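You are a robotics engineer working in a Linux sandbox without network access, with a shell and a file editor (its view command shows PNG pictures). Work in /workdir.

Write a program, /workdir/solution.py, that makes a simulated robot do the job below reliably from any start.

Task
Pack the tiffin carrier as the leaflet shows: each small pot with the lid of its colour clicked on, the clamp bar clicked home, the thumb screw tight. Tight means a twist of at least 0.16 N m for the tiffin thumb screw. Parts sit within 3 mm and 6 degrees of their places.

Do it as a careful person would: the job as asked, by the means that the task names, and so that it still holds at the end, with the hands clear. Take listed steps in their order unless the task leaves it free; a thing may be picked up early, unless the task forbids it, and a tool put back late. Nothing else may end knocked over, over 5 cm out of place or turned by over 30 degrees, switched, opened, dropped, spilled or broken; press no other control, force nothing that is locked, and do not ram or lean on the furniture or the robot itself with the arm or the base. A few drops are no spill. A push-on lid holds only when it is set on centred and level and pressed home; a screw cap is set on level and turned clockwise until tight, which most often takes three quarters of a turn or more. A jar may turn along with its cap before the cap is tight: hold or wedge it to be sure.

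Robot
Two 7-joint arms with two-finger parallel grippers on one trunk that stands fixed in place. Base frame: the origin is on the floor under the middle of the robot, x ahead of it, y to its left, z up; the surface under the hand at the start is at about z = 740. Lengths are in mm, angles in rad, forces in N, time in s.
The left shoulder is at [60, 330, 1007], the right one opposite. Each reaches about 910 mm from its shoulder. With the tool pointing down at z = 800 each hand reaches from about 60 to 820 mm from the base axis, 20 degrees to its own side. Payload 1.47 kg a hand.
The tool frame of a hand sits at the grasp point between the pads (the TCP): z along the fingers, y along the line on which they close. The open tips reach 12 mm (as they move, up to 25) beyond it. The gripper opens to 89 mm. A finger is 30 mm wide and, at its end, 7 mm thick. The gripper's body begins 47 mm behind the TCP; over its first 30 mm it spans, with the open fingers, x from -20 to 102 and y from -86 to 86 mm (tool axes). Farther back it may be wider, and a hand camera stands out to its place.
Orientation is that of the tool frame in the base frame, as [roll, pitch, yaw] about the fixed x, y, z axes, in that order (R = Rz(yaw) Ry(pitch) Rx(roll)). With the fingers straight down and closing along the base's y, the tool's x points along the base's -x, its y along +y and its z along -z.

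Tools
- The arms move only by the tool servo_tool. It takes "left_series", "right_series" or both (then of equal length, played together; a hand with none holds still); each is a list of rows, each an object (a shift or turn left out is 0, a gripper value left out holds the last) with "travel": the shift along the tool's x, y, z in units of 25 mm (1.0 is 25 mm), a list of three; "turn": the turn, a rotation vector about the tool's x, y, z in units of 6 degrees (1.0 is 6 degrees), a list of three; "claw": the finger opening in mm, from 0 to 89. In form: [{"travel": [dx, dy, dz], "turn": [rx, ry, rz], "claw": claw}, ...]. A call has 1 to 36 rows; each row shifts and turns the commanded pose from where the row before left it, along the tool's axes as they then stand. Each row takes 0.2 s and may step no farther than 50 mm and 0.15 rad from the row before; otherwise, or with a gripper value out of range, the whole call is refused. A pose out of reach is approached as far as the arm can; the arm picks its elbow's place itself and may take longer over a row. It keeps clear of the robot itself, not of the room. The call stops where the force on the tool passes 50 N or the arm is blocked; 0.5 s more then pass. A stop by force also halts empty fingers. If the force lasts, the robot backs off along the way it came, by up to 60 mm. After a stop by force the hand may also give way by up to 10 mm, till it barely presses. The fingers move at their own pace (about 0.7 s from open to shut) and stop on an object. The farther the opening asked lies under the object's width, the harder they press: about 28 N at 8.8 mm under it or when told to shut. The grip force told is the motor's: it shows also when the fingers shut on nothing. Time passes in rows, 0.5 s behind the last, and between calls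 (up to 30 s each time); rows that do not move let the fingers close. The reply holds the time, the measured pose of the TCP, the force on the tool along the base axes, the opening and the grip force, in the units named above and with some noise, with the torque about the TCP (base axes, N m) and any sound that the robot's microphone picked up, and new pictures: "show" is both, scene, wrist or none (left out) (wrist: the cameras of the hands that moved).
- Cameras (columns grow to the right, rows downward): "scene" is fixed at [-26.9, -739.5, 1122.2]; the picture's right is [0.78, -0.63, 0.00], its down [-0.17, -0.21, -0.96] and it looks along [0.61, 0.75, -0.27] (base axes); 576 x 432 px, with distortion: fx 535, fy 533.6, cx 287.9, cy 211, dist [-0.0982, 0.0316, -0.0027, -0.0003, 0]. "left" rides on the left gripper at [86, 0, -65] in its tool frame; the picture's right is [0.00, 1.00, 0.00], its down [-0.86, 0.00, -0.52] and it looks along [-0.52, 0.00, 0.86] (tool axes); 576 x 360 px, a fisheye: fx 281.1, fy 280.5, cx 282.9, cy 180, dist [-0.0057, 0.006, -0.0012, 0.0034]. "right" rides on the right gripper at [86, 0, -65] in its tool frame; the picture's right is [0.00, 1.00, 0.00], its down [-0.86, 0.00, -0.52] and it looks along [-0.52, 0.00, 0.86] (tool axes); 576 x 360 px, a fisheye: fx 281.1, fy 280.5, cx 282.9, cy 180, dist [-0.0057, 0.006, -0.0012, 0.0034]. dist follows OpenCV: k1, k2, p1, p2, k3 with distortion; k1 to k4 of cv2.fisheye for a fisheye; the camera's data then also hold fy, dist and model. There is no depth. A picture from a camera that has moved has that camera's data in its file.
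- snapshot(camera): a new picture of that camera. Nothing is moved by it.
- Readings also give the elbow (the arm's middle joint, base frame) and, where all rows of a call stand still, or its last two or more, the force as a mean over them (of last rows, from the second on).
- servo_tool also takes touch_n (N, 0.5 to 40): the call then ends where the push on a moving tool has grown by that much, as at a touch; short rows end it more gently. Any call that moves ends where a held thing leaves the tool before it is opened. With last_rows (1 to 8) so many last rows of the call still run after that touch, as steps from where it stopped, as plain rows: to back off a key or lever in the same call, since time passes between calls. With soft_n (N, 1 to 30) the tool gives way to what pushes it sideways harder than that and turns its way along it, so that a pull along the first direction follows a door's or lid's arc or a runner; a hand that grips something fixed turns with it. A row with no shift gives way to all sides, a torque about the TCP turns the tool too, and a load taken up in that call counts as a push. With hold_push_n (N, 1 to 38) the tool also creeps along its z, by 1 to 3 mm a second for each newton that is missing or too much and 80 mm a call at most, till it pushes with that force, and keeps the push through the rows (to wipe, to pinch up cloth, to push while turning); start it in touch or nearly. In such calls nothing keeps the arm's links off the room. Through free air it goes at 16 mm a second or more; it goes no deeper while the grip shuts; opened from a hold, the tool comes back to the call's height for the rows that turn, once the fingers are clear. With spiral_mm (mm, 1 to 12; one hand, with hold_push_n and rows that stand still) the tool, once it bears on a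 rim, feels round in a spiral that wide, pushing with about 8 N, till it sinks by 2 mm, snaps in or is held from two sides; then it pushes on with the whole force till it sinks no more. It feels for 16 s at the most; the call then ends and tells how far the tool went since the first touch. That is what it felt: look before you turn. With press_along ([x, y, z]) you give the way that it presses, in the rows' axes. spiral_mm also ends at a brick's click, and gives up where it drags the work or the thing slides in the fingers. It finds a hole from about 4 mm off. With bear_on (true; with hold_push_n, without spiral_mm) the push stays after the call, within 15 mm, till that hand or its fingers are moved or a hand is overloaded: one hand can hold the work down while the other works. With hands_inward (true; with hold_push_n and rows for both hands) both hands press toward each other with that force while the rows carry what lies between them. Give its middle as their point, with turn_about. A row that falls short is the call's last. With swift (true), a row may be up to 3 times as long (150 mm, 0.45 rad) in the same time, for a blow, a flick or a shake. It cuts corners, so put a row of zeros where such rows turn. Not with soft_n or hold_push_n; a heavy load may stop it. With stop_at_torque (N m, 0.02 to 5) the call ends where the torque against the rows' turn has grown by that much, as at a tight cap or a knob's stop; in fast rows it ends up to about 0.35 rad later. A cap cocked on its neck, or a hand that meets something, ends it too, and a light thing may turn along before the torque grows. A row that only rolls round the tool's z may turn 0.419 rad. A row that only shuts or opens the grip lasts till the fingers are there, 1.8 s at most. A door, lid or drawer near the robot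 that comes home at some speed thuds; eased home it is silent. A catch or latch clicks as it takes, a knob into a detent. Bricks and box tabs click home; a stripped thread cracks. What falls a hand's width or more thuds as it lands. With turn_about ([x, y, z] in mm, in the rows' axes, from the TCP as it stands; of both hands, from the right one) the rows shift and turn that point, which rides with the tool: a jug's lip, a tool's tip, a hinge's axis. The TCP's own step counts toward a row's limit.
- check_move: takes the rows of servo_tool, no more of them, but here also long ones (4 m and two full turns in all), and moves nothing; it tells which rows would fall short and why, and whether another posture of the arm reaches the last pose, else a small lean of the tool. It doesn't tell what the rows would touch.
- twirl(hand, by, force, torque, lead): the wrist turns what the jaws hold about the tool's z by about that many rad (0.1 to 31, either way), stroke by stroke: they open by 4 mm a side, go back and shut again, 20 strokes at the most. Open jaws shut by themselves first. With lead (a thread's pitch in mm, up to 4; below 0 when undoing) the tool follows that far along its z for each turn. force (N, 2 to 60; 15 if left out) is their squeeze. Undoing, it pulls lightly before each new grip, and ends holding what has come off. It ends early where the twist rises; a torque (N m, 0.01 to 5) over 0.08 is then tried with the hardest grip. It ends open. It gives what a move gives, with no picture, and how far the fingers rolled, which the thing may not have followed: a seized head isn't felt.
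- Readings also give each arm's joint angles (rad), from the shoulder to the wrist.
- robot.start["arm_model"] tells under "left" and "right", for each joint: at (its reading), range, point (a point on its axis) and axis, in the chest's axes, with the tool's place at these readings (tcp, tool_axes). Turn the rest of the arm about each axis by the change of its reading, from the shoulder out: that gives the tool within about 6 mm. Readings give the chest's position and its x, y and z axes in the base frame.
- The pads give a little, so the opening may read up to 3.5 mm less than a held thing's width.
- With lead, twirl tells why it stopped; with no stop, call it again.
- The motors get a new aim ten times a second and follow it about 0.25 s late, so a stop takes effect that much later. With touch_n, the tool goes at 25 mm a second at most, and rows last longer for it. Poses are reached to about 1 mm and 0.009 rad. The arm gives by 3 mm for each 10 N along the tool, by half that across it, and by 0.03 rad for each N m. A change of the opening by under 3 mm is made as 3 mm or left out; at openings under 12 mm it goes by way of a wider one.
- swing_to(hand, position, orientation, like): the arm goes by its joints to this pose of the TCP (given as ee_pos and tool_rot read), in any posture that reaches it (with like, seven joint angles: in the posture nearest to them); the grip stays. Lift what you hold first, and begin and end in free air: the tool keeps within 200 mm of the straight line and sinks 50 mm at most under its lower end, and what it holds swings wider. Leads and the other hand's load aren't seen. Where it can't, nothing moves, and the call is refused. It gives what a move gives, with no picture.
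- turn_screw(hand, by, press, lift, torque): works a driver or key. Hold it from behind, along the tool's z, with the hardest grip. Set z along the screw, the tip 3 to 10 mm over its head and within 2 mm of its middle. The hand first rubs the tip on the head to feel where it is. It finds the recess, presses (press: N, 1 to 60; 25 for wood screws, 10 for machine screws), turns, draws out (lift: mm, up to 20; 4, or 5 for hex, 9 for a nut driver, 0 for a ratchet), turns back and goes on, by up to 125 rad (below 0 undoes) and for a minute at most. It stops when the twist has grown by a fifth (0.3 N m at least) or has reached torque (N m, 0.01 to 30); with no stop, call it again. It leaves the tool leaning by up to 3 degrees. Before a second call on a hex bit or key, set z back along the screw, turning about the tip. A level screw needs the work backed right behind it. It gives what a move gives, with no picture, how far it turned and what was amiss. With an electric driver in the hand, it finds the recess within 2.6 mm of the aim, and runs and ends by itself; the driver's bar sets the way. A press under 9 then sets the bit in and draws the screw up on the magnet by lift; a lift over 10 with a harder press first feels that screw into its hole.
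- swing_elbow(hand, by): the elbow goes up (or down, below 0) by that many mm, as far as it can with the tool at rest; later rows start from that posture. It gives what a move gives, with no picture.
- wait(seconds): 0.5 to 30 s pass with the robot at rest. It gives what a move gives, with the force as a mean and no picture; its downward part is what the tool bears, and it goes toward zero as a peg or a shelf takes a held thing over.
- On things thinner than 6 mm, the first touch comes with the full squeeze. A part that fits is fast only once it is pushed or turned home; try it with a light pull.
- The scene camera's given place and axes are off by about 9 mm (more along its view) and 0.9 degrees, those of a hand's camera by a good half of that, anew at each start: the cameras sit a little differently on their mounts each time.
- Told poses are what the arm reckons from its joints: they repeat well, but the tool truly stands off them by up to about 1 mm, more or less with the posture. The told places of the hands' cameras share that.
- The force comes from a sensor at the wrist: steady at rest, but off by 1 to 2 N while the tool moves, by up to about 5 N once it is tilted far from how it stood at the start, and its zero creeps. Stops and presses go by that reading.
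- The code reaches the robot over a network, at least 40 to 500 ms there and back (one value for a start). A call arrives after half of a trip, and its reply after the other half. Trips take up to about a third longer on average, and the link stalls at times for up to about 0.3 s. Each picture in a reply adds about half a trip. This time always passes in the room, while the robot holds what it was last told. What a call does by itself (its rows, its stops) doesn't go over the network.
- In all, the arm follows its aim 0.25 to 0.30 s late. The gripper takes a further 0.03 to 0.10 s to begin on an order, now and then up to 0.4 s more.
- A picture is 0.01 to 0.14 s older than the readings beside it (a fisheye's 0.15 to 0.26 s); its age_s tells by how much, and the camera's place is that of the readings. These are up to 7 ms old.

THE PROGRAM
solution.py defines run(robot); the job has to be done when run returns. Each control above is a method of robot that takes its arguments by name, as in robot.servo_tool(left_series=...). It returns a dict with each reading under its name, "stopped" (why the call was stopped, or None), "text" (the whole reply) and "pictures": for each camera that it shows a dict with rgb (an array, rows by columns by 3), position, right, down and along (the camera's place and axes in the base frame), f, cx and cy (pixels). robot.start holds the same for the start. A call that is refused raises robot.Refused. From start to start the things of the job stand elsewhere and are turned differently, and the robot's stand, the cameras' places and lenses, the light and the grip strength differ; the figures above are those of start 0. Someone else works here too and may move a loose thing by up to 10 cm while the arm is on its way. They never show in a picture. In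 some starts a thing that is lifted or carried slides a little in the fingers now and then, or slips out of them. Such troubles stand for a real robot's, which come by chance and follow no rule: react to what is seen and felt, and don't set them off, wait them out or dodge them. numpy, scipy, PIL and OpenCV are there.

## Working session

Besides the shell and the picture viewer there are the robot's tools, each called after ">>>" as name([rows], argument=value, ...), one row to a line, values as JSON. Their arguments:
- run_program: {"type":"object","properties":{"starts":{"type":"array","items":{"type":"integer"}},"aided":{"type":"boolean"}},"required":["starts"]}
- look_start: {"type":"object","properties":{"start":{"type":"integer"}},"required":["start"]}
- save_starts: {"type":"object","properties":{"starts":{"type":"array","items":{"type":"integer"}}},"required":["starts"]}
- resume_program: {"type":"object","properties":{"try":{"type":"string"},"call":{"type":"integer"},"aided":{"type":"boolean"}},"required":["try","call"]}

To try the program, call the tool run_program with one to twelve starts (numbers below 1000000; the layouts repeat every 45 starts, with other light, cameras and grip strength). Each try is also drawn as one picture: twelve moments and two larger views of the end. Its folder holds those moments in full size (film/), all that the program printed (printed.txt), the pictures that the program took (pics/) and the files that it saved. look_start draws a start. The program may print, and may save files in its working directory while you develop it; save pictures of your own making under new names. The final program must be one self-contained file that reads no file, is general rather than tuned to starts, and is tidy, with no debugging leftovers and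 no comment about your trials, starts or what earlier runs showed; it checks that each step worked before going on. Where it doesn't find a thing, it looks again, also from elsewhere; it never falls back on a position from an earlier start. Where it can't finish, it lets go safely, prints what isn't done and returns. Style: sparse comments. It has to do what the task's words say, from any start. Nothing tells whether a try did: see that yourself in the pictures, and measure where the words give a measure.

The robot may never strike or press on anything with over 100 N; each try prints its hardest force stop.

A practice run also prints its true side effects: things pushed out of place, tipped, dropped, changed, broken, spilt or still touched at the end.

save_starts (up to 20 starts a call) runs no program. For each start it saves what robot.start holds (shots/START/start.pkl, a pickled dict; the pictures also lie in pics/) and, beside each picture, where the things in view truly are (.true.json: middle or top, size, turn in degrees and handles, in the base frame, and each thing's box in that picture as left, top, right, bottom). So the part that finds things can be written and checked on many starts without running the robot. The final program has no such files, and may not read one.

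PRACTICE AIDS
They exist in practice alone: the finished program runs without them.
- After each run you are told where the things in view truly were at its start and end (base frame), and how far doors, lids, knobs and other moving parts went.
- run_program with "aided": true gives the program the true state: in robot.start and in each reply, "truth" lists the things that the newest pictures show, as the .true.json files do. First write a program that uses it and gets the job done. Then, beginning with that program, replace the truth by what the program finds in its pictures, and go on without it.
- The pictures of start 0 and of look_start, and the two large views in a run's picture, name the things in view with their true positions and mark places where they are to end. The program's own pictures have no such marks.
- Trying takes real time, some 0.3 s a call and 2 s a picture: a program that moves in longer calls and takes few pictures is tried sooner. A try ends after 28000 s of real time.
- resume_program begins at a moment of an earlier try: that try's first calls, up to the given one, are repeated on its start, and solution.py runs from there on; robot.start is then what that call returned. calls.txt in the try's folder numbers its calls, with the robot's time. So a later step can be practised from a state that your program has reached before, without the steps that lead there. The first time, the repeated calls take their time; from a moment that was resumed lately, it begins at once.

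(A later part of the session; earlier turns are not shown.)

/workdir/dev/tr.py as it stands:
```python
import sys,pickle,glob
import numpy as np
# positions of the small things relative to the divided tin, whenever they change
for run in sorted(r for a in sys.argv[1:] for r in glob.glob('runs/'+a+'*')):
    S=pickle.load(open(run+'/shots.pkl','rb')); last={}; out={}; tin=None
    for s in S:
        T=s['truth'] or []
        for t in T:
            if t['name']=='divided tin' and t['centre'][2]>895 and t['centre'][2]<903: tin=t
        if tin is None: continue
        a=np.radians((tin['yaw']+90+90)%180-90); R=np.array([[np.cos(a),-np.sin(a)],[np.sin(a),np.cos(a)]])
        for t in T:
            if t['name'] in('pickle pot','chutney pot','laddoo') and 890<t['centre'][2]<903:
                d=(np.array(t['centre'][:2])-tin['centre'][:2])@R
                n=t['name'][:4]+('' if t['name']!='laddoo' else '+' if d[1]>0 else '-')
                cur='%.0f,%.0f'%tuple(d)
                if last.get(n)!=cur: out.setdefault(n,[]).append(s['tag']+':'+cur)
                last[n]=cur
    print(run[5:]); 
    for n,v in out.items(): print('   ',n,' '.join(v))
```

>>> run_program(starts=[47,51,50,54,56,57,62,63], aided=true)

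```text
start 47: the program ran to its end; ended at 1081 s after 469 calls; force stops 0; side effects: none; picture: runs/045_start47/film.png
truly, at the start (base frame, mm): rice tin middle [496.0, 314.0, 774.0], turned 171.0 degrees; dal tin middle [540.0, 512.0, 774.0], turned -52.0 degrees; egg curry tin middle [329.0, 509.0, 774.0], turned -104.0 degrees; divided tin middle [320.0, 315.0, 774.0], turned -90.0 degrees; chutney pot middle [263.0, 151.0, 764.0], turned 77.0 degrees; laddoo middle [279.0, -231.0, 768.0], turned 27.0 degrees; pickle pot middle [388.0, -117.0, 764.0], turned 96.0 degrees; laddoo middle [439.0, -234.0, 768.0], turned 10.0 degrees; tiffin lid middle [485.0, -40.0, 765.0], turned -90.0 degrees; chutney pot lid middle [375.0, 12.0, 758.0], turned -106.0 degrees; pickle pot lid middle [351.0, 156.0, 758.0], turned 30.0 degrees; tiffin clamp bar middle [485.0, -205.0, 770.0], turned -90.0 degrees; tiffin thumb screw middle [249.0, 63.0, 767.0], turned 108.0 degrees; tiffin frame middle [450.0, 140.0, 856.0], turned -90.0 degrees; tiffin parts board middle [400.0, 140.0, 757.0], turned -90.0 degrees; tiffin leaflet middle [780.0, 62.0, 873.0], turned -105.0 degrees
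truly, at the end (base frame, mm): rice tin middle [450.0, 137.0, 780.0], turned -94.0 degrees; dal tin middle [449.0, 138.0, 820.0], turned -93.0 degrees; egg curry tin middle [449.0, 137.0, 860.0], turned -93.0 degrees; divided tin middle [449.0, 138.0, 900.0], turned -94.0 degrees; chutney pot middle [481.0, 135.0, 895.0], turned 12.0 degrees; laddoo middle [450.0, 172.0, 899.0], turned 93.0 degrees; pickle pot middle [415.0, 140.0, 895.0], turned 92.0 degrees; laddoo middle [446.0, 104.0, 899.0], turned 105.0 degrees; tiffin lid middle [448.0, 138.0, 931.0], turned -124.0 degrees; chutney pot lid middle [481.0, 135.0, 904.0], turned -119.0 degrees; tiffin clamp bar middle [450.0, 139.0, 957.0], turned -94.0 degrees; tiffin thumb screw middle [450.0, 139.0, 964.0], turned -70.0 degrees; tiffin frame middle [450.0, 139.0, 856.0], turned -94.0 degrees; tiffin parts board middle [400.0, 140.0, 757.0], turned -90.0 degrees
  !! set_aside
steps done 17 calls 469 shots 101 1490s

start 51: the program ran to its end; ended at 1079 s after 463 calls; force stops 0; side effects: none; picture: runs/045_start51/film.png
truly, at the start (base frame, mm): rice tin middle [621.0, 162.0, 774.0], turned -174.0 degrees; dal tin middle [602.0, 371.0, 774.0], turned -40.0 degrees; egg curry tin middle [357.0, 369.0, 774.0], turned -100.0 degrees; divided tin middle [370.0, 165.0, 774.0], turned -90.0 degrees; chutney pot middle [326.0, 14.0, 764.0], turned -76.0 degrees; laddoo middle [432.0, -152.0, 768.0], turned 119.0 degrees; pickle pot middle [341.0, -102.0, 764.0], turned -118.0 degrees; laddoo middle [361.0, -287.0, 768.0], turned -99.0 degrees; tiffin lid middle [565.0, -192.0, 765.0], turned 146.0 degrees; chutney pot lid middle [323.0, -212.0, 758.0], turned -120.0 degrees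; pickle pot lid middle [434.0, -244.0, 758.0], turned 13.0 degrees; tiffin clamp bar middle [535.0, -355.0, 770.0], turned -90.0 degrees; tiffin thumb screw middle [304.0, -417.0, 767.0], turned 53.0 degrees; tiffin frame middle [500.0, -10.0, 856.0], turned -90.0 degrees; tiffin parts board middle [450.0, -10.0, 757.0], turned -90.0 degrees
truly, at the end (base frame, mm): rice tin middle [497.0, -13.0, 780.0], turned -90.0 degrees; dal tin middle [497.0, -13.0, 820.0], turned -91.0 degrees; egg curry tin middle [497.0, -13.0, 860.0], turned 90.0 degrees; divided tin middle [497.0, -12.0, 900.0], turned -91.0 degrees; chutney pot middle [531.0, -12.0, 895.0], turned -127.0 degrees; pickle pot middle [463.0, -12.0, 895.0], turned -128.0 degrees; laddoo middle [499.0, 21.0, 899.0], turned -12.0 degrees; tiffin lid middle [498.0, -12.0, 931.0], turned 135.0 degrees; chutney pot lid middle [531.0, -12.0, 904.0], turned -141.0 degrees; pickle pot lid middle [463.0, -12.0, 904.0], turned 2.0 degrees; tiffin clamp bar middle [498.0, -11.0, 957.0], turned 90.0 degrees; tiffin thumb screw middle [498.0, -11.0, 964.0], turned -86.0 degrees
  !! set_aside
steps done 17 calls 463 shots 99 1570s

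start 50: the program ran to its end; ended at 1156 s after 465 calls; force stops 0; side effects: none; picture: runs/045_start50/film.png
truly, at the start (base frame, mm): rice tin middle [568.0, 250.0, 774.0], turned 17.0 degrees; dal tin middle [552.0, 432.0, 774.0], turned -95.0 degrees; egg curry tin middle [405.0, 516.0, 774.0], turned 97.0 degrees; divided tin middle [321.0, 242.0, 774.0], turned 89.0 degrees; chutney pot middle [378.0, -64.0, 764.0], turned 123.0 degrees; laddoo middle [441.0, -259.0, 768.0], turned -140.0 degrees; pickle pot middle [421.0, -200.0, 764.0], turned 151.0 degrees; laddoo middle [322.0, -245.0, 768.0], turned -24.0 degrees; tiffin lid middle [612.0, -82.0, 765.0], turned -131.0 degrees; chutney pot lid middle [333.0, 111.0, 758.0], turned 171.0 degrees; pickle pot lid middle [384.0, 6.0, 758.0], turned -81.0 degrees; tiffin clamp bar middle [535.0, -255.0, 770.0], turned -90.0 degrees; tiffin thumb screw middle [304.0, -297.0, 767.0], turned 8.0 degrees; tiffin frame middle [500.0, 90.0, 856.0], turned -90.0 degrees; tiffin parts board middle [450.0, 90.0, 757.0], turned -90.0 degrees
truly, at the end (base frame, mm): rice tin middle [500.0, 90.0, 780.0], turned 90.0 degrees; dal tin middle [499.0, 90.0, 820.0], turned -90.0 degrees; egg curry tin middle [499.0, 90.0, 860.0], turned 90.0 degrees; divided tin middle [500.0, 90.0, 900.0], turned 90.0 degrees; chutney pot middle [533.0, 90.0, 895.0], turned 83.0 degrees; laddoo middle [500.0, 123.0, 899.0], turned -60.0 degrees; pickle pot middle [467.0, 89.0, 895.0], turned 121.0 degrees; laddoo middle [500.0, 57.0, 899.0], turned 56.0 degrees; tiffin lid middle [500.0, 91.0, 931.0], turned 178.0 degrees; chutney pot lid middle [533.0, 90.0, 904.0], turned 121.0 degrees; tiffin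 clamp bar middle [500.0, 90.0, 957.0], turned -90.0 degrees; tiffin thumb screw middle [500.0, 90.0, 964.0], turned -49.0 degrees
  !! set_aside
steps done 17 calls 465 shots 100 1558s

start 54: the program ran to its end; ended at 955 s after 441 calls; force stops 0; side effects: none; picture: runs/045_start54/film.png
truly, at the start (base frame, mm): rice tin middle [554.0, 209.0, 774.0], turned -98.0 degrees; dal tin middle [499.0, 439.0, 774.0], turned 65.0 degrees; egg curry tin middle [298.0, 414.0, 774.0], turned 8.0 degrees; divided tin middle [288.0, 221.0, 774.0], turned -177.0 degrees; chutney pot middle [283.0, -384.0, 764.0], turned 27.0 degrees; laddoo middle [273.0, -19.0, 768.0], turned -164.0 degrees; pickle pot middle [302.0, 94.0, 764.0], turned -72.0 degrees; laddoo middle [431.0, -369.0, 768.0], turned -127.0 degrees; tiffin lid middle [461.0, -131.0, 765.0], turned 83.0 degrees; chutney pot lid middle [244.0, 41.0, 758.0], turned -13.0 degrees; pickle pot lid middle [358.0, -67.0, 758.0], turned -106.0 degrees; tiffin clamp bar middle [485.0, -305.0, 770.0], turned -90.0 degrees; tiffin thumb screw middle [365.0, -315.0, 767.0], turned -101.0 degrees; tiffin frame middle [450.0, 40.0, 856.0], turned -90.0 degrees; tiffin parts board middle [400.0, 40.0, 757.0], turned -90.0 degrees; tiffin leaflet middle [738.0, 38.0, 873.0], turned -91.0 degrees
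truly, at the end (base frame, mm): rice tin middle [448.0, 39.0, 780.0], turned -90.0 degrees; dal tin middle [448.0, 39.0, 820.0], turned -90.0 degrees; egg curry tin middle [448.0, 39.0, 860.0], turned -90.0 degrees; divided tin middle [448.0, 39.0, 900.0], turned 90.0 degrees; chutney pot middle [481.0, 40.0, 895.0], turned 37.0 degrees; laddoo middle [447.0, 73.0, 899.0], turned -124.0 degrees; pickle pot middle [415.0, 38.0, 895.0], turned -90.0 degrees; laddoo middle [448.0, 4.0, 899.0], turned -37.0 degrees; tiffin lid middle [448.0, 38.0, 931.0], turned 63.0 degrees; chutney pot lid middle [481.0, 40.0, 904.0], turned -72.0 degrees; pickle pot lid middle [415.0, 38.0, 904.0], turned -104.0 degrees; tiffin clamp bar middle [449.0, 40.0, 957.0], turned -90.0 degrees; tiffin thumb screw middle [449.0, 40.0, 964.0], turned -55.0 degrees
steps done 17 calls 441 shots 95 1380s

start 56: the program ran to its end; ended at 1093 s after 495 calls; force stops 0; side effects: none; picture: runs/045_start56/film.png
truly, at the start (base frame, mm): rice tin middle [485.0, 265.0, 774.0], turned -90.0 degrees; dal tin middle [512.0, 416.0, 774.0], turned -176.0 degrees; egg curry tin middle [320.0, 440.0, 774.0], turned -90.0 degrees; divided tin middle [294.0, 262.0, 774.0], turned 93.0 degrees; chutney pot middle [342.0, 29.0, 764.0], turned -108.0 degrees; laddoo middle [356.0, 129.0, 768.0], turned 166.0 degrees; pickle pot middle [291.0, -33.0, 764.0], turned 136.0 degrees; laddoo middle [253.0, 106.0, 768.0], turned -82.0 degrees; tiffin lid middle [544.0, -89.0, 765.0], turned -142.0 degrees; chutney pot lid middle [260.0, -147.0, 758.0], turned -91.0 degrees; pickle pot lid middle [268.0, -298.0, 758.0], turned -8.0 degrees; tiffin clamp bar middle [485.0,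 -255.0, 770.0], turned -90.0 degrees; tiffin thumb screw middle [419.0, -182.0, 767.0], turned 90.0 degrees; tiffin frame middle [450.0, 90.0, 856.0], turned -90.0 degrees; tiffin parts board middle [400.0, 90.0, 757.0], turned -90.0 degrees
truly, at the end (base frame, mm): rice tin middle [448.0, 88.0, 780.0], turned 91.0 degrees; dal tin middle [448.0, 88.0, 820.0], turned 91.0 degrees; egg curry tin middle [449.0, 88.0, 860.0], turned -89.0 degrees; divided tin middle [449.0, 88.0, 900.0], turned 91.0 degrees; pickle pot middle [416.0, 87.0, 895.0], turned 99.0 degrees; laddoo middle [449.0, 56.0, 899.0], turned -49.0 degrees; tiffin lid middle [449.0, 88.0, 931.0], turned -173.0 degrees; chutney pot lid middle [482.0, 90.0, 904.0], turned -136.0 degrees; pickle pot lid middle [416.0, 87.0, 904.0], turned -12.0 degrees; tiffin clamp bar middle [449.0, 90.0, 957.0], turned -88.0 degrees; tiffin thumb screw middle [449.0, 90.0, 964.0], turned -71.0 degrees
  !! TROUBLE 311 stopped in row 3 (right hand): the held thing left the tool; the commanded pose is now the measured 
Trouble: stopped in row 3 (right hand): the held thing left the tool; the commanded pose is now the measured one
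  !! set_aside
  !! set_aside
steps done 17 calls 495 shots 103 1560s

start 57: the program ran to its end; ended at 1100 s after 444 calls; force stops 0; side effects: none; picture: runs/045_start57/film.png
truly, at the start (base frame, mm): rice tin middle [541.0, 214.0, 774.0], turned 145.0 degrees; dal tin middle [533.0, 425.0, 774.0], turned 81.0 degrees; egg curry tin middle [324.0, 372.0, 774.0], turned 11.0 degrees; divided tin middle [320.0, 215.0, 774.0], turned -90.0 degrees; chutney pot middle [410.0, -249.0, 764.0], turned -76.0 degrees; laddoo middle [318.0, -238.0, 768.0], turned 35.0 degrees; pickle pot middle [425.0, -371.0, 764.0], turned 123.0 degrees; laddoo middle [256.0, -291.0, 768.0], turned -2.0 degrees; tiffin lid middle [535.0, -142.0, 765.0], turned -5.0 degrees; chutney pot lid middle [256.0, -165.0, 758.0], turned 114.0 degrees; pickle pot lid middle [259.0, -13.0, 758.0], turned 82.0 degrees; tiffin clamp bar middle [485.0, -305.0, 770.0], turned -90.0 degrees; tiffin thumb screw middle [313.0, -10.0, 767.0], turned 0.0 degrees; tiffin frame middle [450.0, 40.0, 856.0], turned -90.0 degrees; tiffin parts board middle [400.0, 40.0, 757.0], turned -90.0 degrees
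truly, at the end (base frame, mm): rice tin middle [448.0, 40.0, 780.0], turned 91.0 degrees; dal tin middle [448.0, 39.0, 820.0], turned -90.0 degrees; egg curry tin middle [448.0, 39.0, 860.0], turned -90.0 degrees; divided tin middle [448.0, 38.0, 900.0], turned -90.0 degrees; chutney pot middle [481.0, 39.0, 895.0], turned -86.0 degrees; laddoo middle [447.0, 72.0, 899.0], turned 115.0 degrees; pickle pot middle [415.0, 38.0, 895.0], turned 124.0 degrees; laddoo middle [448.0, 5.0, 899.0], turned 77.0 degrees; tiffin lid middle [447.0, 38.0, 931.0], turned -25.0 degrees; chutney pot lid middle [481.0, 39.0, 904.0], turned 75.0 degrees; pickle pot lid middle [415.0, 38.0, 904.0], turned 73.0 degrees; tiffin clamp bar middle [448.0, 40.0, 957.0], turned -90.0 degrees; tiffin thumb screw middle [448.0, 40.0, 964.0], turned -57.0 degrees
steps done 17 calls 444 shots 95 1583s

start 62: the program ran to its end; ended at 1020 s after 477 calls; force stops 0; side effects: none; picture: runs/045_start62/film.png
truly, at the start (base frame, mm): rice tin middle [498.0, 257.0, 774.0], turned 14.0 degrees; dal tin middle [531.0, 478.0, 774.0], turned -109.0 degrees; egg curry tin middle [337.0, 457.0, 774.0], turned 92.0 degrees; divided tin middle [318.0, 206.0, 774.0], turned 89.0 degrees; chutney pot middle [280.0, -165.0, 764.0], turned -158.0 degrees; laddoo middle [348.0, -179.0, 768.0], turned 12.0 degrees; pickle pot middle [249.0, -309.0, 764.0], turned 77.0 degrees; laddoo middle [275.0, 54.0, 768.0], turned -39.0 degrees; tiffin lid middle [554.0, -73.0, 765.0], turned 28.0 degrees; chutney pot lid middle [396.0, -89.0, 758.0], turned -48.0 degrees; pickle pot lid middle [418.0, -215.0, 758.0], turned 30.0 degrees; tiffin clamp bar middle [485.0, -255.0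, 770.0], turned -90.0 degrees; tiffin thumb screw middle [416.0, -294.0, 767.0], turned -127.0 degrees; tiffin frame middle [450.0, 90.0, 856.0], turned -90.0 degrees; tiffin parts board middle [400.0, 90.0, 757.0], turned -90.0 degrees; tiffin leaflet middle [762.0, 191.0, 873.0], turned -86.0 degrees
truly, at the end (base frame, mm): rice tin middle [451.0, 90.0, 780.0], turned 90.0 degrees; dal tin middle [451.0, 89.0, 820.0], turned -90.0 degrees; egg curry tin middle [451.0, 89.0, 860.0], turned 90.0 degrees; divided tin middle [450.0, 89.0, 900.0], turned 90.0 degrees; chutney pot middle [484.0, 88.0, 895.0], turned 172.0 degrees; laddoo middle [450.0, 55.0, 899.0], turned 81.0 degrees; pickle pot middle [417.0, 88.0, 895.0], turned 17.0 degrees; laddoo middle [450.0, 123.0, 899.0], turned -10.0 degrees; tiffin lid middle [450.0, 89.0, 931.0], turned -12.0 degrees; chutney pot lid middle [484.0, 88.0, 904.0], turned -78.0 degrees; pickle pot lid middle [417.0, 88.0, 904.0], turned 20.0 degrees; tiffin clamp bar middle [450.0, 89.0, 957.0], turned -90.0 degrees; tiffin thumb screw middle [450.0, 89.0, 964.0], turned -42.0 degrees
  !! set_aside
steps done 17 calls 477 shots 107 1389s

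start 63: the program ran to its end; ended at 1071 s after 472 calls; force stops 0; side effects: none; picture: runs/045_start63/film.png
truly, at the start (base frame, mm): rice tin middle [535.0, 215.0, 774.0], turned -90.0 degrees; dal tin middle [599.0, 404.0, 774.0], turned -25.0 degrees; egg curry tin middle [391.0, 422.0, 774.0], turned 92.0 degrees; divided tin middle [340.0, 109.0, 774.0], turned 7.0 degrees; chutney pot middle [308.0, -327.0, 764.0], turned 64.0 degrees; laddoo middle [297.0, -386.0, 768.0], turned -141.0 degrees; pickle pot middle [437.0, -146.0, 764.0], turned -17.0 degrees; laddoo middle [302.0, -217.0, 768.0], turned -6.0 degrees; tiffin lid middle [535.0, -140.0, 765.0], turned -90.0 degrees; chutney pot lid middle [296.0, -143.0, 758.0], turned 57.0 degrees; pickle pot lid middle [445.0, -342.0, 758.0], turned -133.0 degrees; tiffin clamp bar middle [535.0, -305.0, 770.0], turned -90.0 degrees; tiffin thumb screw middle [485.0, -284.0, 767.0], turned -149.0 degrees; tiffin frame middle [500.0, 40.0, 856.0], turned -90.0 degrees; tiffin parts board middle [450.0, 40.0, 757.0], turned -90.0 degrees; tiffin leaflet middle [750.0, -90.0, 873.0], turned -93.0 degrees
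truly, at the end (base frame, mm): rice tin middle [501.0, 38.0, 780.0], turned 92.0 degrees; dal tin middle [501.0, 37.0, 820.0], turned -89.0 degrees; egg curry tin middle [501.0, 37.0, 860.0], turned 92.0 degrees; divided tin middle [501.0, 37.0, 900.0], turned 91.0 degrees; chutney pot middle [534.0, 38.0, 895.0], turned 106.0 degrees; laddoo middle [502.0, 4.0, 899.0], turned -40.0 degrees; pickle pot middle [468.0, 35.0, 895.0], turned -15.0 degrees; laddoo middle [500.0, 72.0, 899.0], turned 67.0 degrees; tiffin lid middle [501.0, 37.0, 931.0], turned -110.0 degrees; chutney pot lid middle [534.0, 38.0, 904.0], turned 29.0 degrees; pickle pot lid middle [468.0, 35.0, 904.0], turned -132.0 degrees; tiffin clamp bar middle [501.0, 37.0, 957.0], turned -88.0 degrees; tiffin thumb screw middle [501.0, 37.0, 964.0], turned -88.0 degrees
  !! hunt thumb screw
  !! set_aside
steps done 17 calls 472 shots 102 1491s
```

```bash
cd /workdir; cat dev/sum.py | head -20; for r in runs/045_*; do echo "== $r  snaps $(grep -c snap $r/log.txt)  maxT $(sed -n '/^STEP 16/,$p' $r/log.txt | grep -o ' T[-0-9.]*' | tr -d ' T' | sort -g | tail -1)  lowerFalse $(grep -c 'lower False' $r/log.txt) reach $(grep -c 'out of reach' $r/log.txt)"; grep "TROUBLE" $r/log.txt | cut -c1-120; done
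```

```text
import sys,re,glob
import numpy as np
for run in sorted(r for a in sys.argv[1:] for r in glob.glob('runs/'+a+'*')):
    step=0; ev=[]; grip=0; press=[]; lastF=0
    for l in open(run+'/log.txt'):
        if l.startswith('STEP'): step=int(l.split()[1])
        m=re.match(r'  c(\d+) .* F \[(.*?)\] (?:T\S+ )?w (\S+) (\S+)',l)
        if m:
            c=m[1]
            if step in (10,11) and 29<float(m[3])<34: grip=max(grip,float(m[4]))
            if 'snap' in l: press.append('%d:%.0f'%(step,float(m[2].split()[2])))
            if 'out of reach' in l and 'swing' not in l: ev.append(f'{step}:reach@{c}')
            if 'thud' in l or 'crack' in l: ev.append(f'{step}:'+l[l.index('heard'):].strip()[:30])
        for k,t in (('lower False','blocked'),('nested False','unnested'),('compartment False','off'),('NOT THERE','gone'),('carrier False','moved'),('!! hunt','hunt'),('!! set_aside','aside')):
            if k in l: ev.append(f'{step}:{t}@{c}'+('(%s)'%l.split()[2][:5] if t=='gone' else ''))
        if 'TROUBLE' in l: ev.append(f'{step}:TROUBLE@{c}')
        m=re.match(r'    hold .* err \[(.*?)\]',l)
        if m and np.linalg.norm(np.array(m[1].split(),float)[:2])>2: ev.append(f'{step}:holderr@{c}[{" ".join(m[1].split())}]')
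        m=re.match(r'    compartment True \[(.*?)\]',l)
        if m and np.linalg.norm(np.array(m[1].split(),float))>1.6: ev.append(f'{step}:near[{" ".join(m[1].split())}]')
== runs/045_start47  snaps 3  maxT 0.19  lowerFalse 0 reach 0
== runs/045_start50  snaps 3  maxT 0.24  lowerFalse 0 reach 0
== runs/045_start51  snaps 3  maxT 0.23  lowerFalse 2 reach 0
== runs/045_start54  snaps 3  maxT 0.23  lowerFalse 0 reach 0
== runs/045_start56  snaps 3  maxT 0.23  lowerFalse 1 reach 0
  !! TROUBLE 311 stopped in row 3 (right hand): the held thing left the tool; the commanded pose is now the measured 
== runs/045_start57  snaps 3  maxT 0.25  lowerFalse 1 reach 0
== runs/045_start62  snaps 3  maxT 0.21  lowerFalse 0 reach 8
== runs/045_start63  snaps 3  maxT 0.22  lowerFalse 0 reach 0
```

```bash
cd /workdir && timeout 200 python3 dev/tr.py 045 2>&1 | tail -40 | cut -c1-200
```

```text
045_start47
    pick c164:-33,1 c241:-33,-1 c299:-32,0 c323:-33,-1 c334:-34,-1 c369:-34,0 c413:-34,-1
    chut c185:33,-0 c259:32,-0 c276:32,-1 c299:33,-0 c369:32,-0 c413:33,-0 c440:32,-0
    ladd- c299:1,-34 c323:-0,-34 c413:1,-34 c440:-0,-34
    ladd+ c323:-1,34 c369:-2,34 c413:-1,34 c440:-2,34
045_start50
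    pick c164:-34,0 c269:-33,-1
    chut c185:33,0 c243:34,1 c437:33,1
    ladd- c295:1,-34 c346:1,-33 c437:0,-33
    ladd+ c316:-1,33 c346:0,33 c437:-1,33
045_start51
    pick c196:-34,0 c290:-35,0 c335:-35,-1 c365:-35,0 c408:-35,-1
    chut c218:34,-1 c256:33,-0 c274:34,1 c290:33,1
    ladd- c313:-0,-33 c365:1,-33 c408:-0,-33
    ladd+ c335:0,33
045_start54
    pick c170:-33,1 c212:-33,-0 c226:-35,-1 c262:-34,-1 c270:-32,1 c314:-33,-0
    chut c191:33,0 c262:34,0
    ladd- c293:-1,-34
    ladd+ c314:-0,34
045_start56
    pick c170:-32,-0 c213:-32,-1 c230:-32,0 c261:-32,-0 c269:-35,-0 c277:-33,-0 c365:-33,0 c396:-33,-1 c435:-34,-1
    chut c192:33,-1 c230:34,-0 c248:34,2 c261:33,1 c396:33,0 c419:33,-0
    ladd- c300:-1,-32 c396:-1,-33
    ladd+ c365:-1,35 c396:-1,34
045_start57
    pick c175:-31,0 c217:-32,0 c232:-33,-1 c387:-34,0 c414:-33,0
    chut c196:34,1 c252:34,2 c268:33,1
    ladd- c294:1,-34 c348:0,-34 c387:0,-33 c414:1,-33
    ladd+ c315:-1,33 c387:-1,34 c414:0,34
045_start62
    pick c189:-32,-0 c231:-33,-0 c246:-34,-0 c302:-33,1 c397:-33,-0
    chut c210:34,-1 c278:33,-1 c302:34,-1 c397:33,-1
    ladd- c302:-1,-33
    ladd+ c323:-0,35 c451:-0,34
045_start63
    pick c174:-32,-0 c270:-31,-0 c278:-33,-0 c323:-34,-1 c356:-34,-0 c378:-33,-0 c397:-33,-1 c446:-34,-1
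    chut c195:33,0 c236:33,1 c323:32,0 c356:32,1 c378:33,1
    ladd- c302:0,-32 c323:-1,-33 c356:-1,-32 c378:0,-32
    ladd+ c323:-0,34 c356:-1,35 c378:-0,35
```

View /workdir/runs/045_start56/film.png

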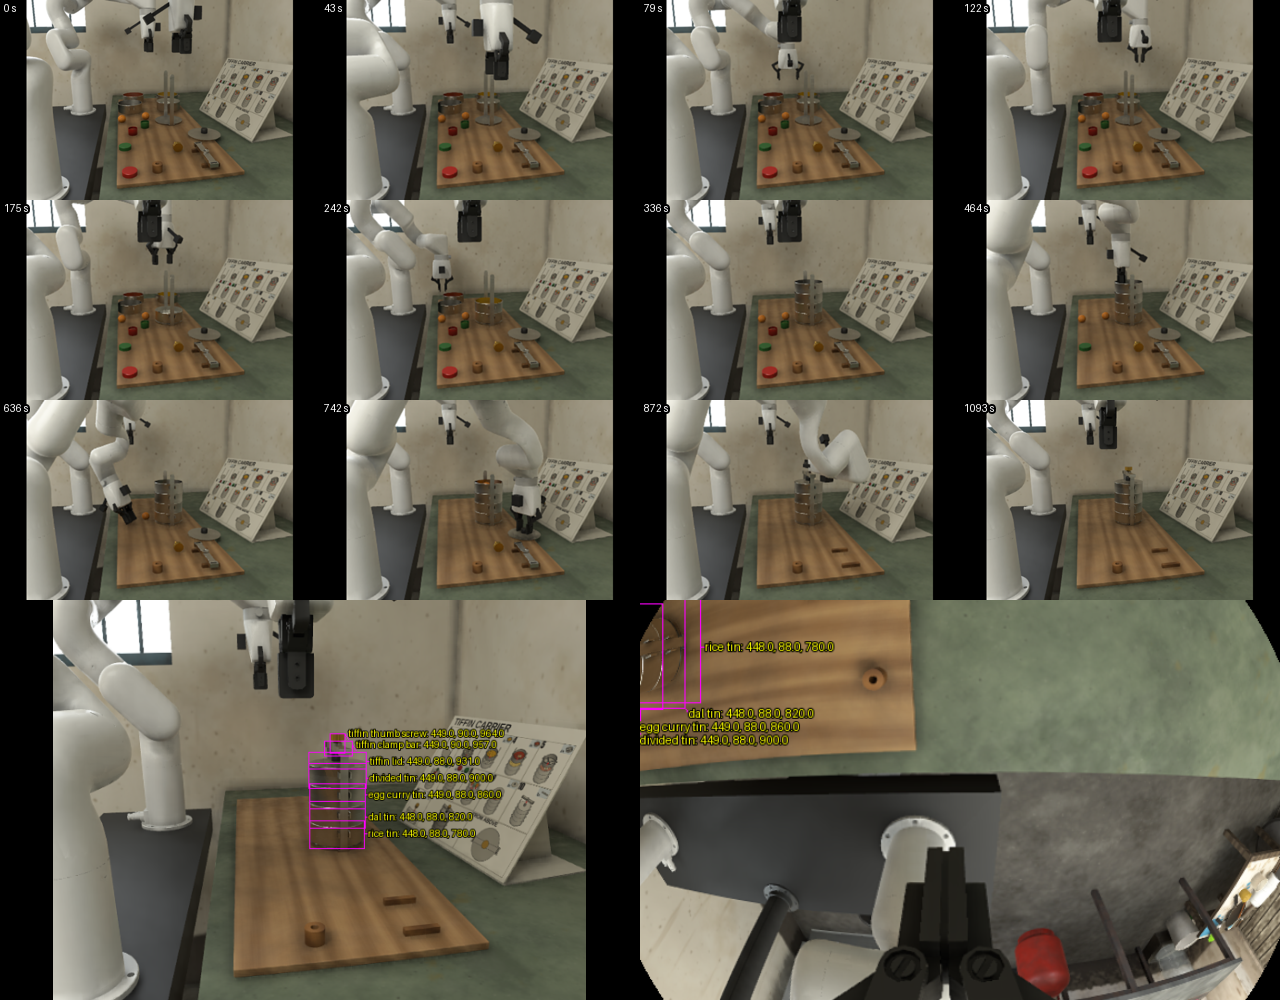

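```bash
cd /workdir && sed -n '/^STEP 16/,$p' runs/045_start47/log.txt | cut -c1-230 | awk 'NR>6' | grep -v "^    \(take\|carrier\)" | sed 's/q7.*E[-0-9,]*//' | tail -42 | cut -c1-170; echo; grep "out of reach" runs/045_start62/log.txt | cut -c1-260; python3 dev/sum.py 045 | cut -c1-330
```

```text
  c443 r servo n1  p [ 449.6  139.4 1019.5] yaw -130 lean 0 F [-0.3 -0.7 -0.9] T-0.03 w 50.4 0.1   
  c444 r servo n7 {'touch_n': 4} p [ 449.7  139.4 1000.8] yaw -130 lean 0 F [ 0.  -0.3 -0.4] T-0.02 w 50.4 0.1   
  c445 r twirl n0 {'by': 18, 'force': 10, 'torque': 0.06, 'lead': 1.25} p [450.  140.2 998. ] yaw 98 lean 0 F [ 0.1 -0.5 -0.5] T-0.02 w 44.4 0.1   ['fingers rolled: 17.99
     TEXT : [179.1, -190.9, 1242.0] | chest position: [0.0, -0.0, 1006.9] | chest axes: [[1.0, 0.0, 0.0], [0.0, 1.0, 0.0], [0.0, 0.0, 1.0]] | fingers rolled: 17.994 | str
  c446 r servo n17  p [448.3 138.8 997.2] yaw -130 lean 0 F [-0.1 -0.2 -0.7] T-0.02 w 44.4 0.0   
  c447 r twirl n0 {'by': 18, 'force': 10, 'torque': 0.06, 'lead': 1.25} p [450.1 139.5 993.9] yaw 99 lean 1 F [ 0.1 -0.5 -0.7] T-0.02 w 44.4 0.0   ['fingers rolled: 17.99
     TEXT : [179.0, -186.0, 1239.0] | chest position: [0.0, -0.0, 1006.9] | chest axes: [[1.0, 0.0, 0.0], [0.0, 1.0, 0.0], [0.0, 0.0, 1.0]] | fingers rolled: 17.994 | str
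  c448 r servo n17  p [449.  139.4 994.9] yaw -130 lean 0 F [ 0.2 -0.6 -0.8] T-0.03 w 44.4 0.0   
  c449 r twirl n0 {'by': 18, 'force': 10, 'torque': 0.06, 'lead': 1.25} p [449.5 139.2 994.4] yaw 151 lean 0 F [ 0.2 -0.5 -0.6] T-0.03 w 44.7 0.0  the twist at the wrist 
     TEXT hest position: [0.0, -0.0, 1006.9] | chest axes: [[1.0, 0.0, 0.0], [0.0, 1.0, 0.0], [0.0, 0.0, 1.0]] | fingers rolled: 1.082 | strokes: 3 | stopped: the twist a
  c450 r servo n10  p [449.3 139.2 993.9] yaw -130 lean 0 F [ 0.5 -0.6 -0.6] T-0.03 w 44.7 0.2   
  c451 r servo n1  p [450.2 138.9 993.9] yaw -130 lean 0 F [ 2.1 -1.7 -0.6] T-0.02 w 29.7 27.8   
  c452 r servo n3  p [450.2 138.9 993.9] yaw -130 lean 0 F [ 1.3 -1.  -0.7] T0.11 w 29.7 28.2   
  c453 r servo n3  p [450.2 138.9 993.9] yaw -131 lean 0 F [ 0.6 -0.7 -0.8] T0.11 w 29.7 28.3   
  c454 r servo n3  p [450.2 138.9 993.9] yaw -132 lean 0 F [ 0.4 -0.5 -0.7] T0.11 w 29.7 28.3   
  c455 r servo n3  p [450.2 138.9 993.9] yaw -133 lean 0 F [ 0.5 -0.5 -0.8] T0.14 w 29.7 28.0   
  c456 r servo n3  p [450.2 138.9 993.9] yaw -134 lean 0 F [ 0.5 -0.3 -0.6] T0.15 w 29.7 28.0   
  c457 r servo n3  p [450.2 138.9 993.9] yaw -135 lean 0 F [ 0.4 -0.3 -0.7] T0.16 w 29.7 27.8   
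  c458 r servo n3  p [450.2 138.9 993.9] yaw -135 lean 0 F [ 0.4 -0.5 -0.7] T0.16 w 29.7 27.9   
  c459 r servo n3  p [450.2 138.9 993.9] yaw -137 lean 0 F [ 0.4 -0.3 -0.8] T0.18 w 29.7 28.2   
  c460 r servo n3  p [450.2 138.9 993.9] yaw -137 lean 0 F [ 0.2 -0.6 -0.5] T0.17 w 29.7 27.8   
  c461 r servo n3  p [450.2 138.9 993.9] yaw -138 lean 0 F [ 0.4 -0.5 -0.9] T0.19 w 29.7 28.1   
  c462 r servo n1  p [450.2 138.9 993.9] yaw -139 lean 0 F [ 0.5 -0.4 -0.6] T-0.02 w 44.4 0.0   
  c463 r servo n4  p [ 449.6  139.1 1021.7] yaw -139 lean 0 F [ 0.6 -0.4 -0.7] T-0.03 w 44.4 0.1   
  c464 r servo n1  p [ 449.6  138.7 1021.8] yaw -139 lean 0 F [ 0.2 -0.4 -0.7] T-0.02 w 0.0 21.0   
  c465 r servo n2  p [ 448.8  139.2 1020.9] yaw -129 lean 0 F [ 0.4 -0.5 -0.6] T-0.02 w 0.0 21.2   
  c466 r servo n16 {'touch_n': 2} p [ 448.7  139.7 1007.6] yaw -129 lean 0 F [-0.1 -0.7  0.2] T-0.02 w 0.0 21.1  stopped in row 16 (right hand): the force on the tool cha
    touch [449.  139.3 987. ] met 983.2
  c467 r servo n4  p [ 448.6  139.4 1039.5] yaw -129 lean 0 F [ 0.4 -0.8 -0.9] T-0.03 w 0.0 20.8   
DONE 16 call 467 308s [449.  139.3 976.2] err [-1.   0.3  0.2] dyaw 0.0 tilt 0/0
  c468 r servo n2  p [ 448.5  138.9 1074.6] yaw -129 lean 0 F [ 0.1 -0.3 -1.2] T-0.03 w 0.0 21.1   
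  c469 r swing n0 {'position': [310, -390, 1090], 'orientation': [3.141592653589793, 0, 0], 'like': [-0.2, -0.5, 0.0, 2.15, 0.0, 1.5, 0.0]} p [ 309.5 -390.2 1089.6] yaw 1
steps done 17 calls 469 shots 101 1490s

  c153 r servo n8 {'touch_n': 5} p [ 254.  -309.4  812.6] yaw -180 lean 0 F [0.1 0.2 0. ] T-0.01 w 46.3 0.1 q7 -0.2 E-125,-282,1235  ["right hand out of reach, approached as far as the arm can: row 2 (row 2: the arm would meet the robot's body; "]
  c154 r servo n1  p [ 254.  -309.5  812.6] yaw -180 lean 0 F [0.  0.2 0. ] T0.00 w 46.3 0.1 q7 -0.2 E-125,-282,1235  ["right hand out of reach, approached as far as the arm can: row 1 (row 1: the arm would meet the robot's body; "]
  c155 r servo n1  p [ 254.  -309.4  812.7] yaw -180 lean 0 F [0.  0.1 0. ] T0.00 w 46.3 0.1 q7 -0.2 E-125,-282,1235  ["right hand out of reach, approached as far as the arm can: row 1 (row 1: the arm would meet the robot's body; "]
  c156 r servo n1  p [ 254.  -309.5  812.6] yaw -180 lean 0 F [0.  0.2 0. ] T0.00 w 46.3 0.0 q7 -0.2 E-125,-282,1235  ["right hand out of reach, approached as far as the arm can: row 1 (row 1: the arm would meet the robot's body; "]
  c165 r servo n8 {'touch_n': 5} p [ 252.9 -306.9  813.7] yaw -150 lean 0 F [-0.1  0.2  0.1] T0.00 w 46.3 0.0 q7 -0.7 E-128,-281,1231  ["right hand out of reach, approached as far as the arm can: row 2 (row 2: the arm would meet the robot's body; "]
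  c166 r servo n1  p [ 252.9 -306.8  813.7] yaw -150 lean 0 F [-0.1  0.2  0.1] T0.00 w 46.3 0.1 q7 -0.7 E-128,-281,1231  ["right hand out of reach, approached as far as the arm can: row 1 (row 1: the arm would meet the robot's body; "]
  c167 r servo n1  p [ 252.9 -306.8  813.7] yaw -150 lean 0 F [0.  0.2 0.2] T0.00 w 46.3 0.1 q7 -0.7 E-128,-281,1231  ["right hand out of reach, approached as far as the arm can: row 1 (row 1: the arm would meet the robot's body; "]
  c168 r servo n1  p [ 252.9 -306.8  813.7] yaw -150 lean 0 F [0.  0.2 0.1] T0.00 w 46.3 0.1 q7 -0.7 E-128,-281,1231  ["right hand out of reach, approached as far as the arm can: row 1 (row 1: the arm would meet the robot's body; "]
045_start47 grip 7 snap 7:18 8:19 14:24 | 1:gone@49(pickl) 7:aside@197 11:near[-1.2 1.6 0.] 13:gone@343(lid)
045_start50 grip 7 snap 7:25 8:21 14:24 | 5:gone@146(pickl) 10:gone@274(thumb) 15:gone@387(thumb) 15:aside@399
045_start51 grip 6 snap 7:22 8:18 14:25 | 1:aside@58 4:blocked@155 4:blocked@161 6:gone@199(pickl)
045_start54 grip 6 snap 7:14 8:19 14:17 | 10:near[-0.9 -1.4 0.]
045_start56 grip 10 snap 7:23 8:11 14:18 | 5:gone@150(pickl) 11:TROUBLE@311 11:aside@311 11:blocked@316 11:gone@321(secon) 11:aside@334
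045_start57 grip 5 snap 7:16 8:18 14:17 | 2:blocked@88 5:near[1.6 0.3 0.]
045_start62 grip 6 snap 7:15 8:12 14:21 | 5:reach@153 5:reach@154 5:reach@155 5:reach@156 5:reach@165 5:reach@166 5:reach@167 5:reach@168 11:near[-1.1 1.3 0.] 15:aside@414
045_start63 grip 6 snap 7:22 8:19 14:25 | 0:hunt@47 15:aside@406 15:gone@416(thumb)
```

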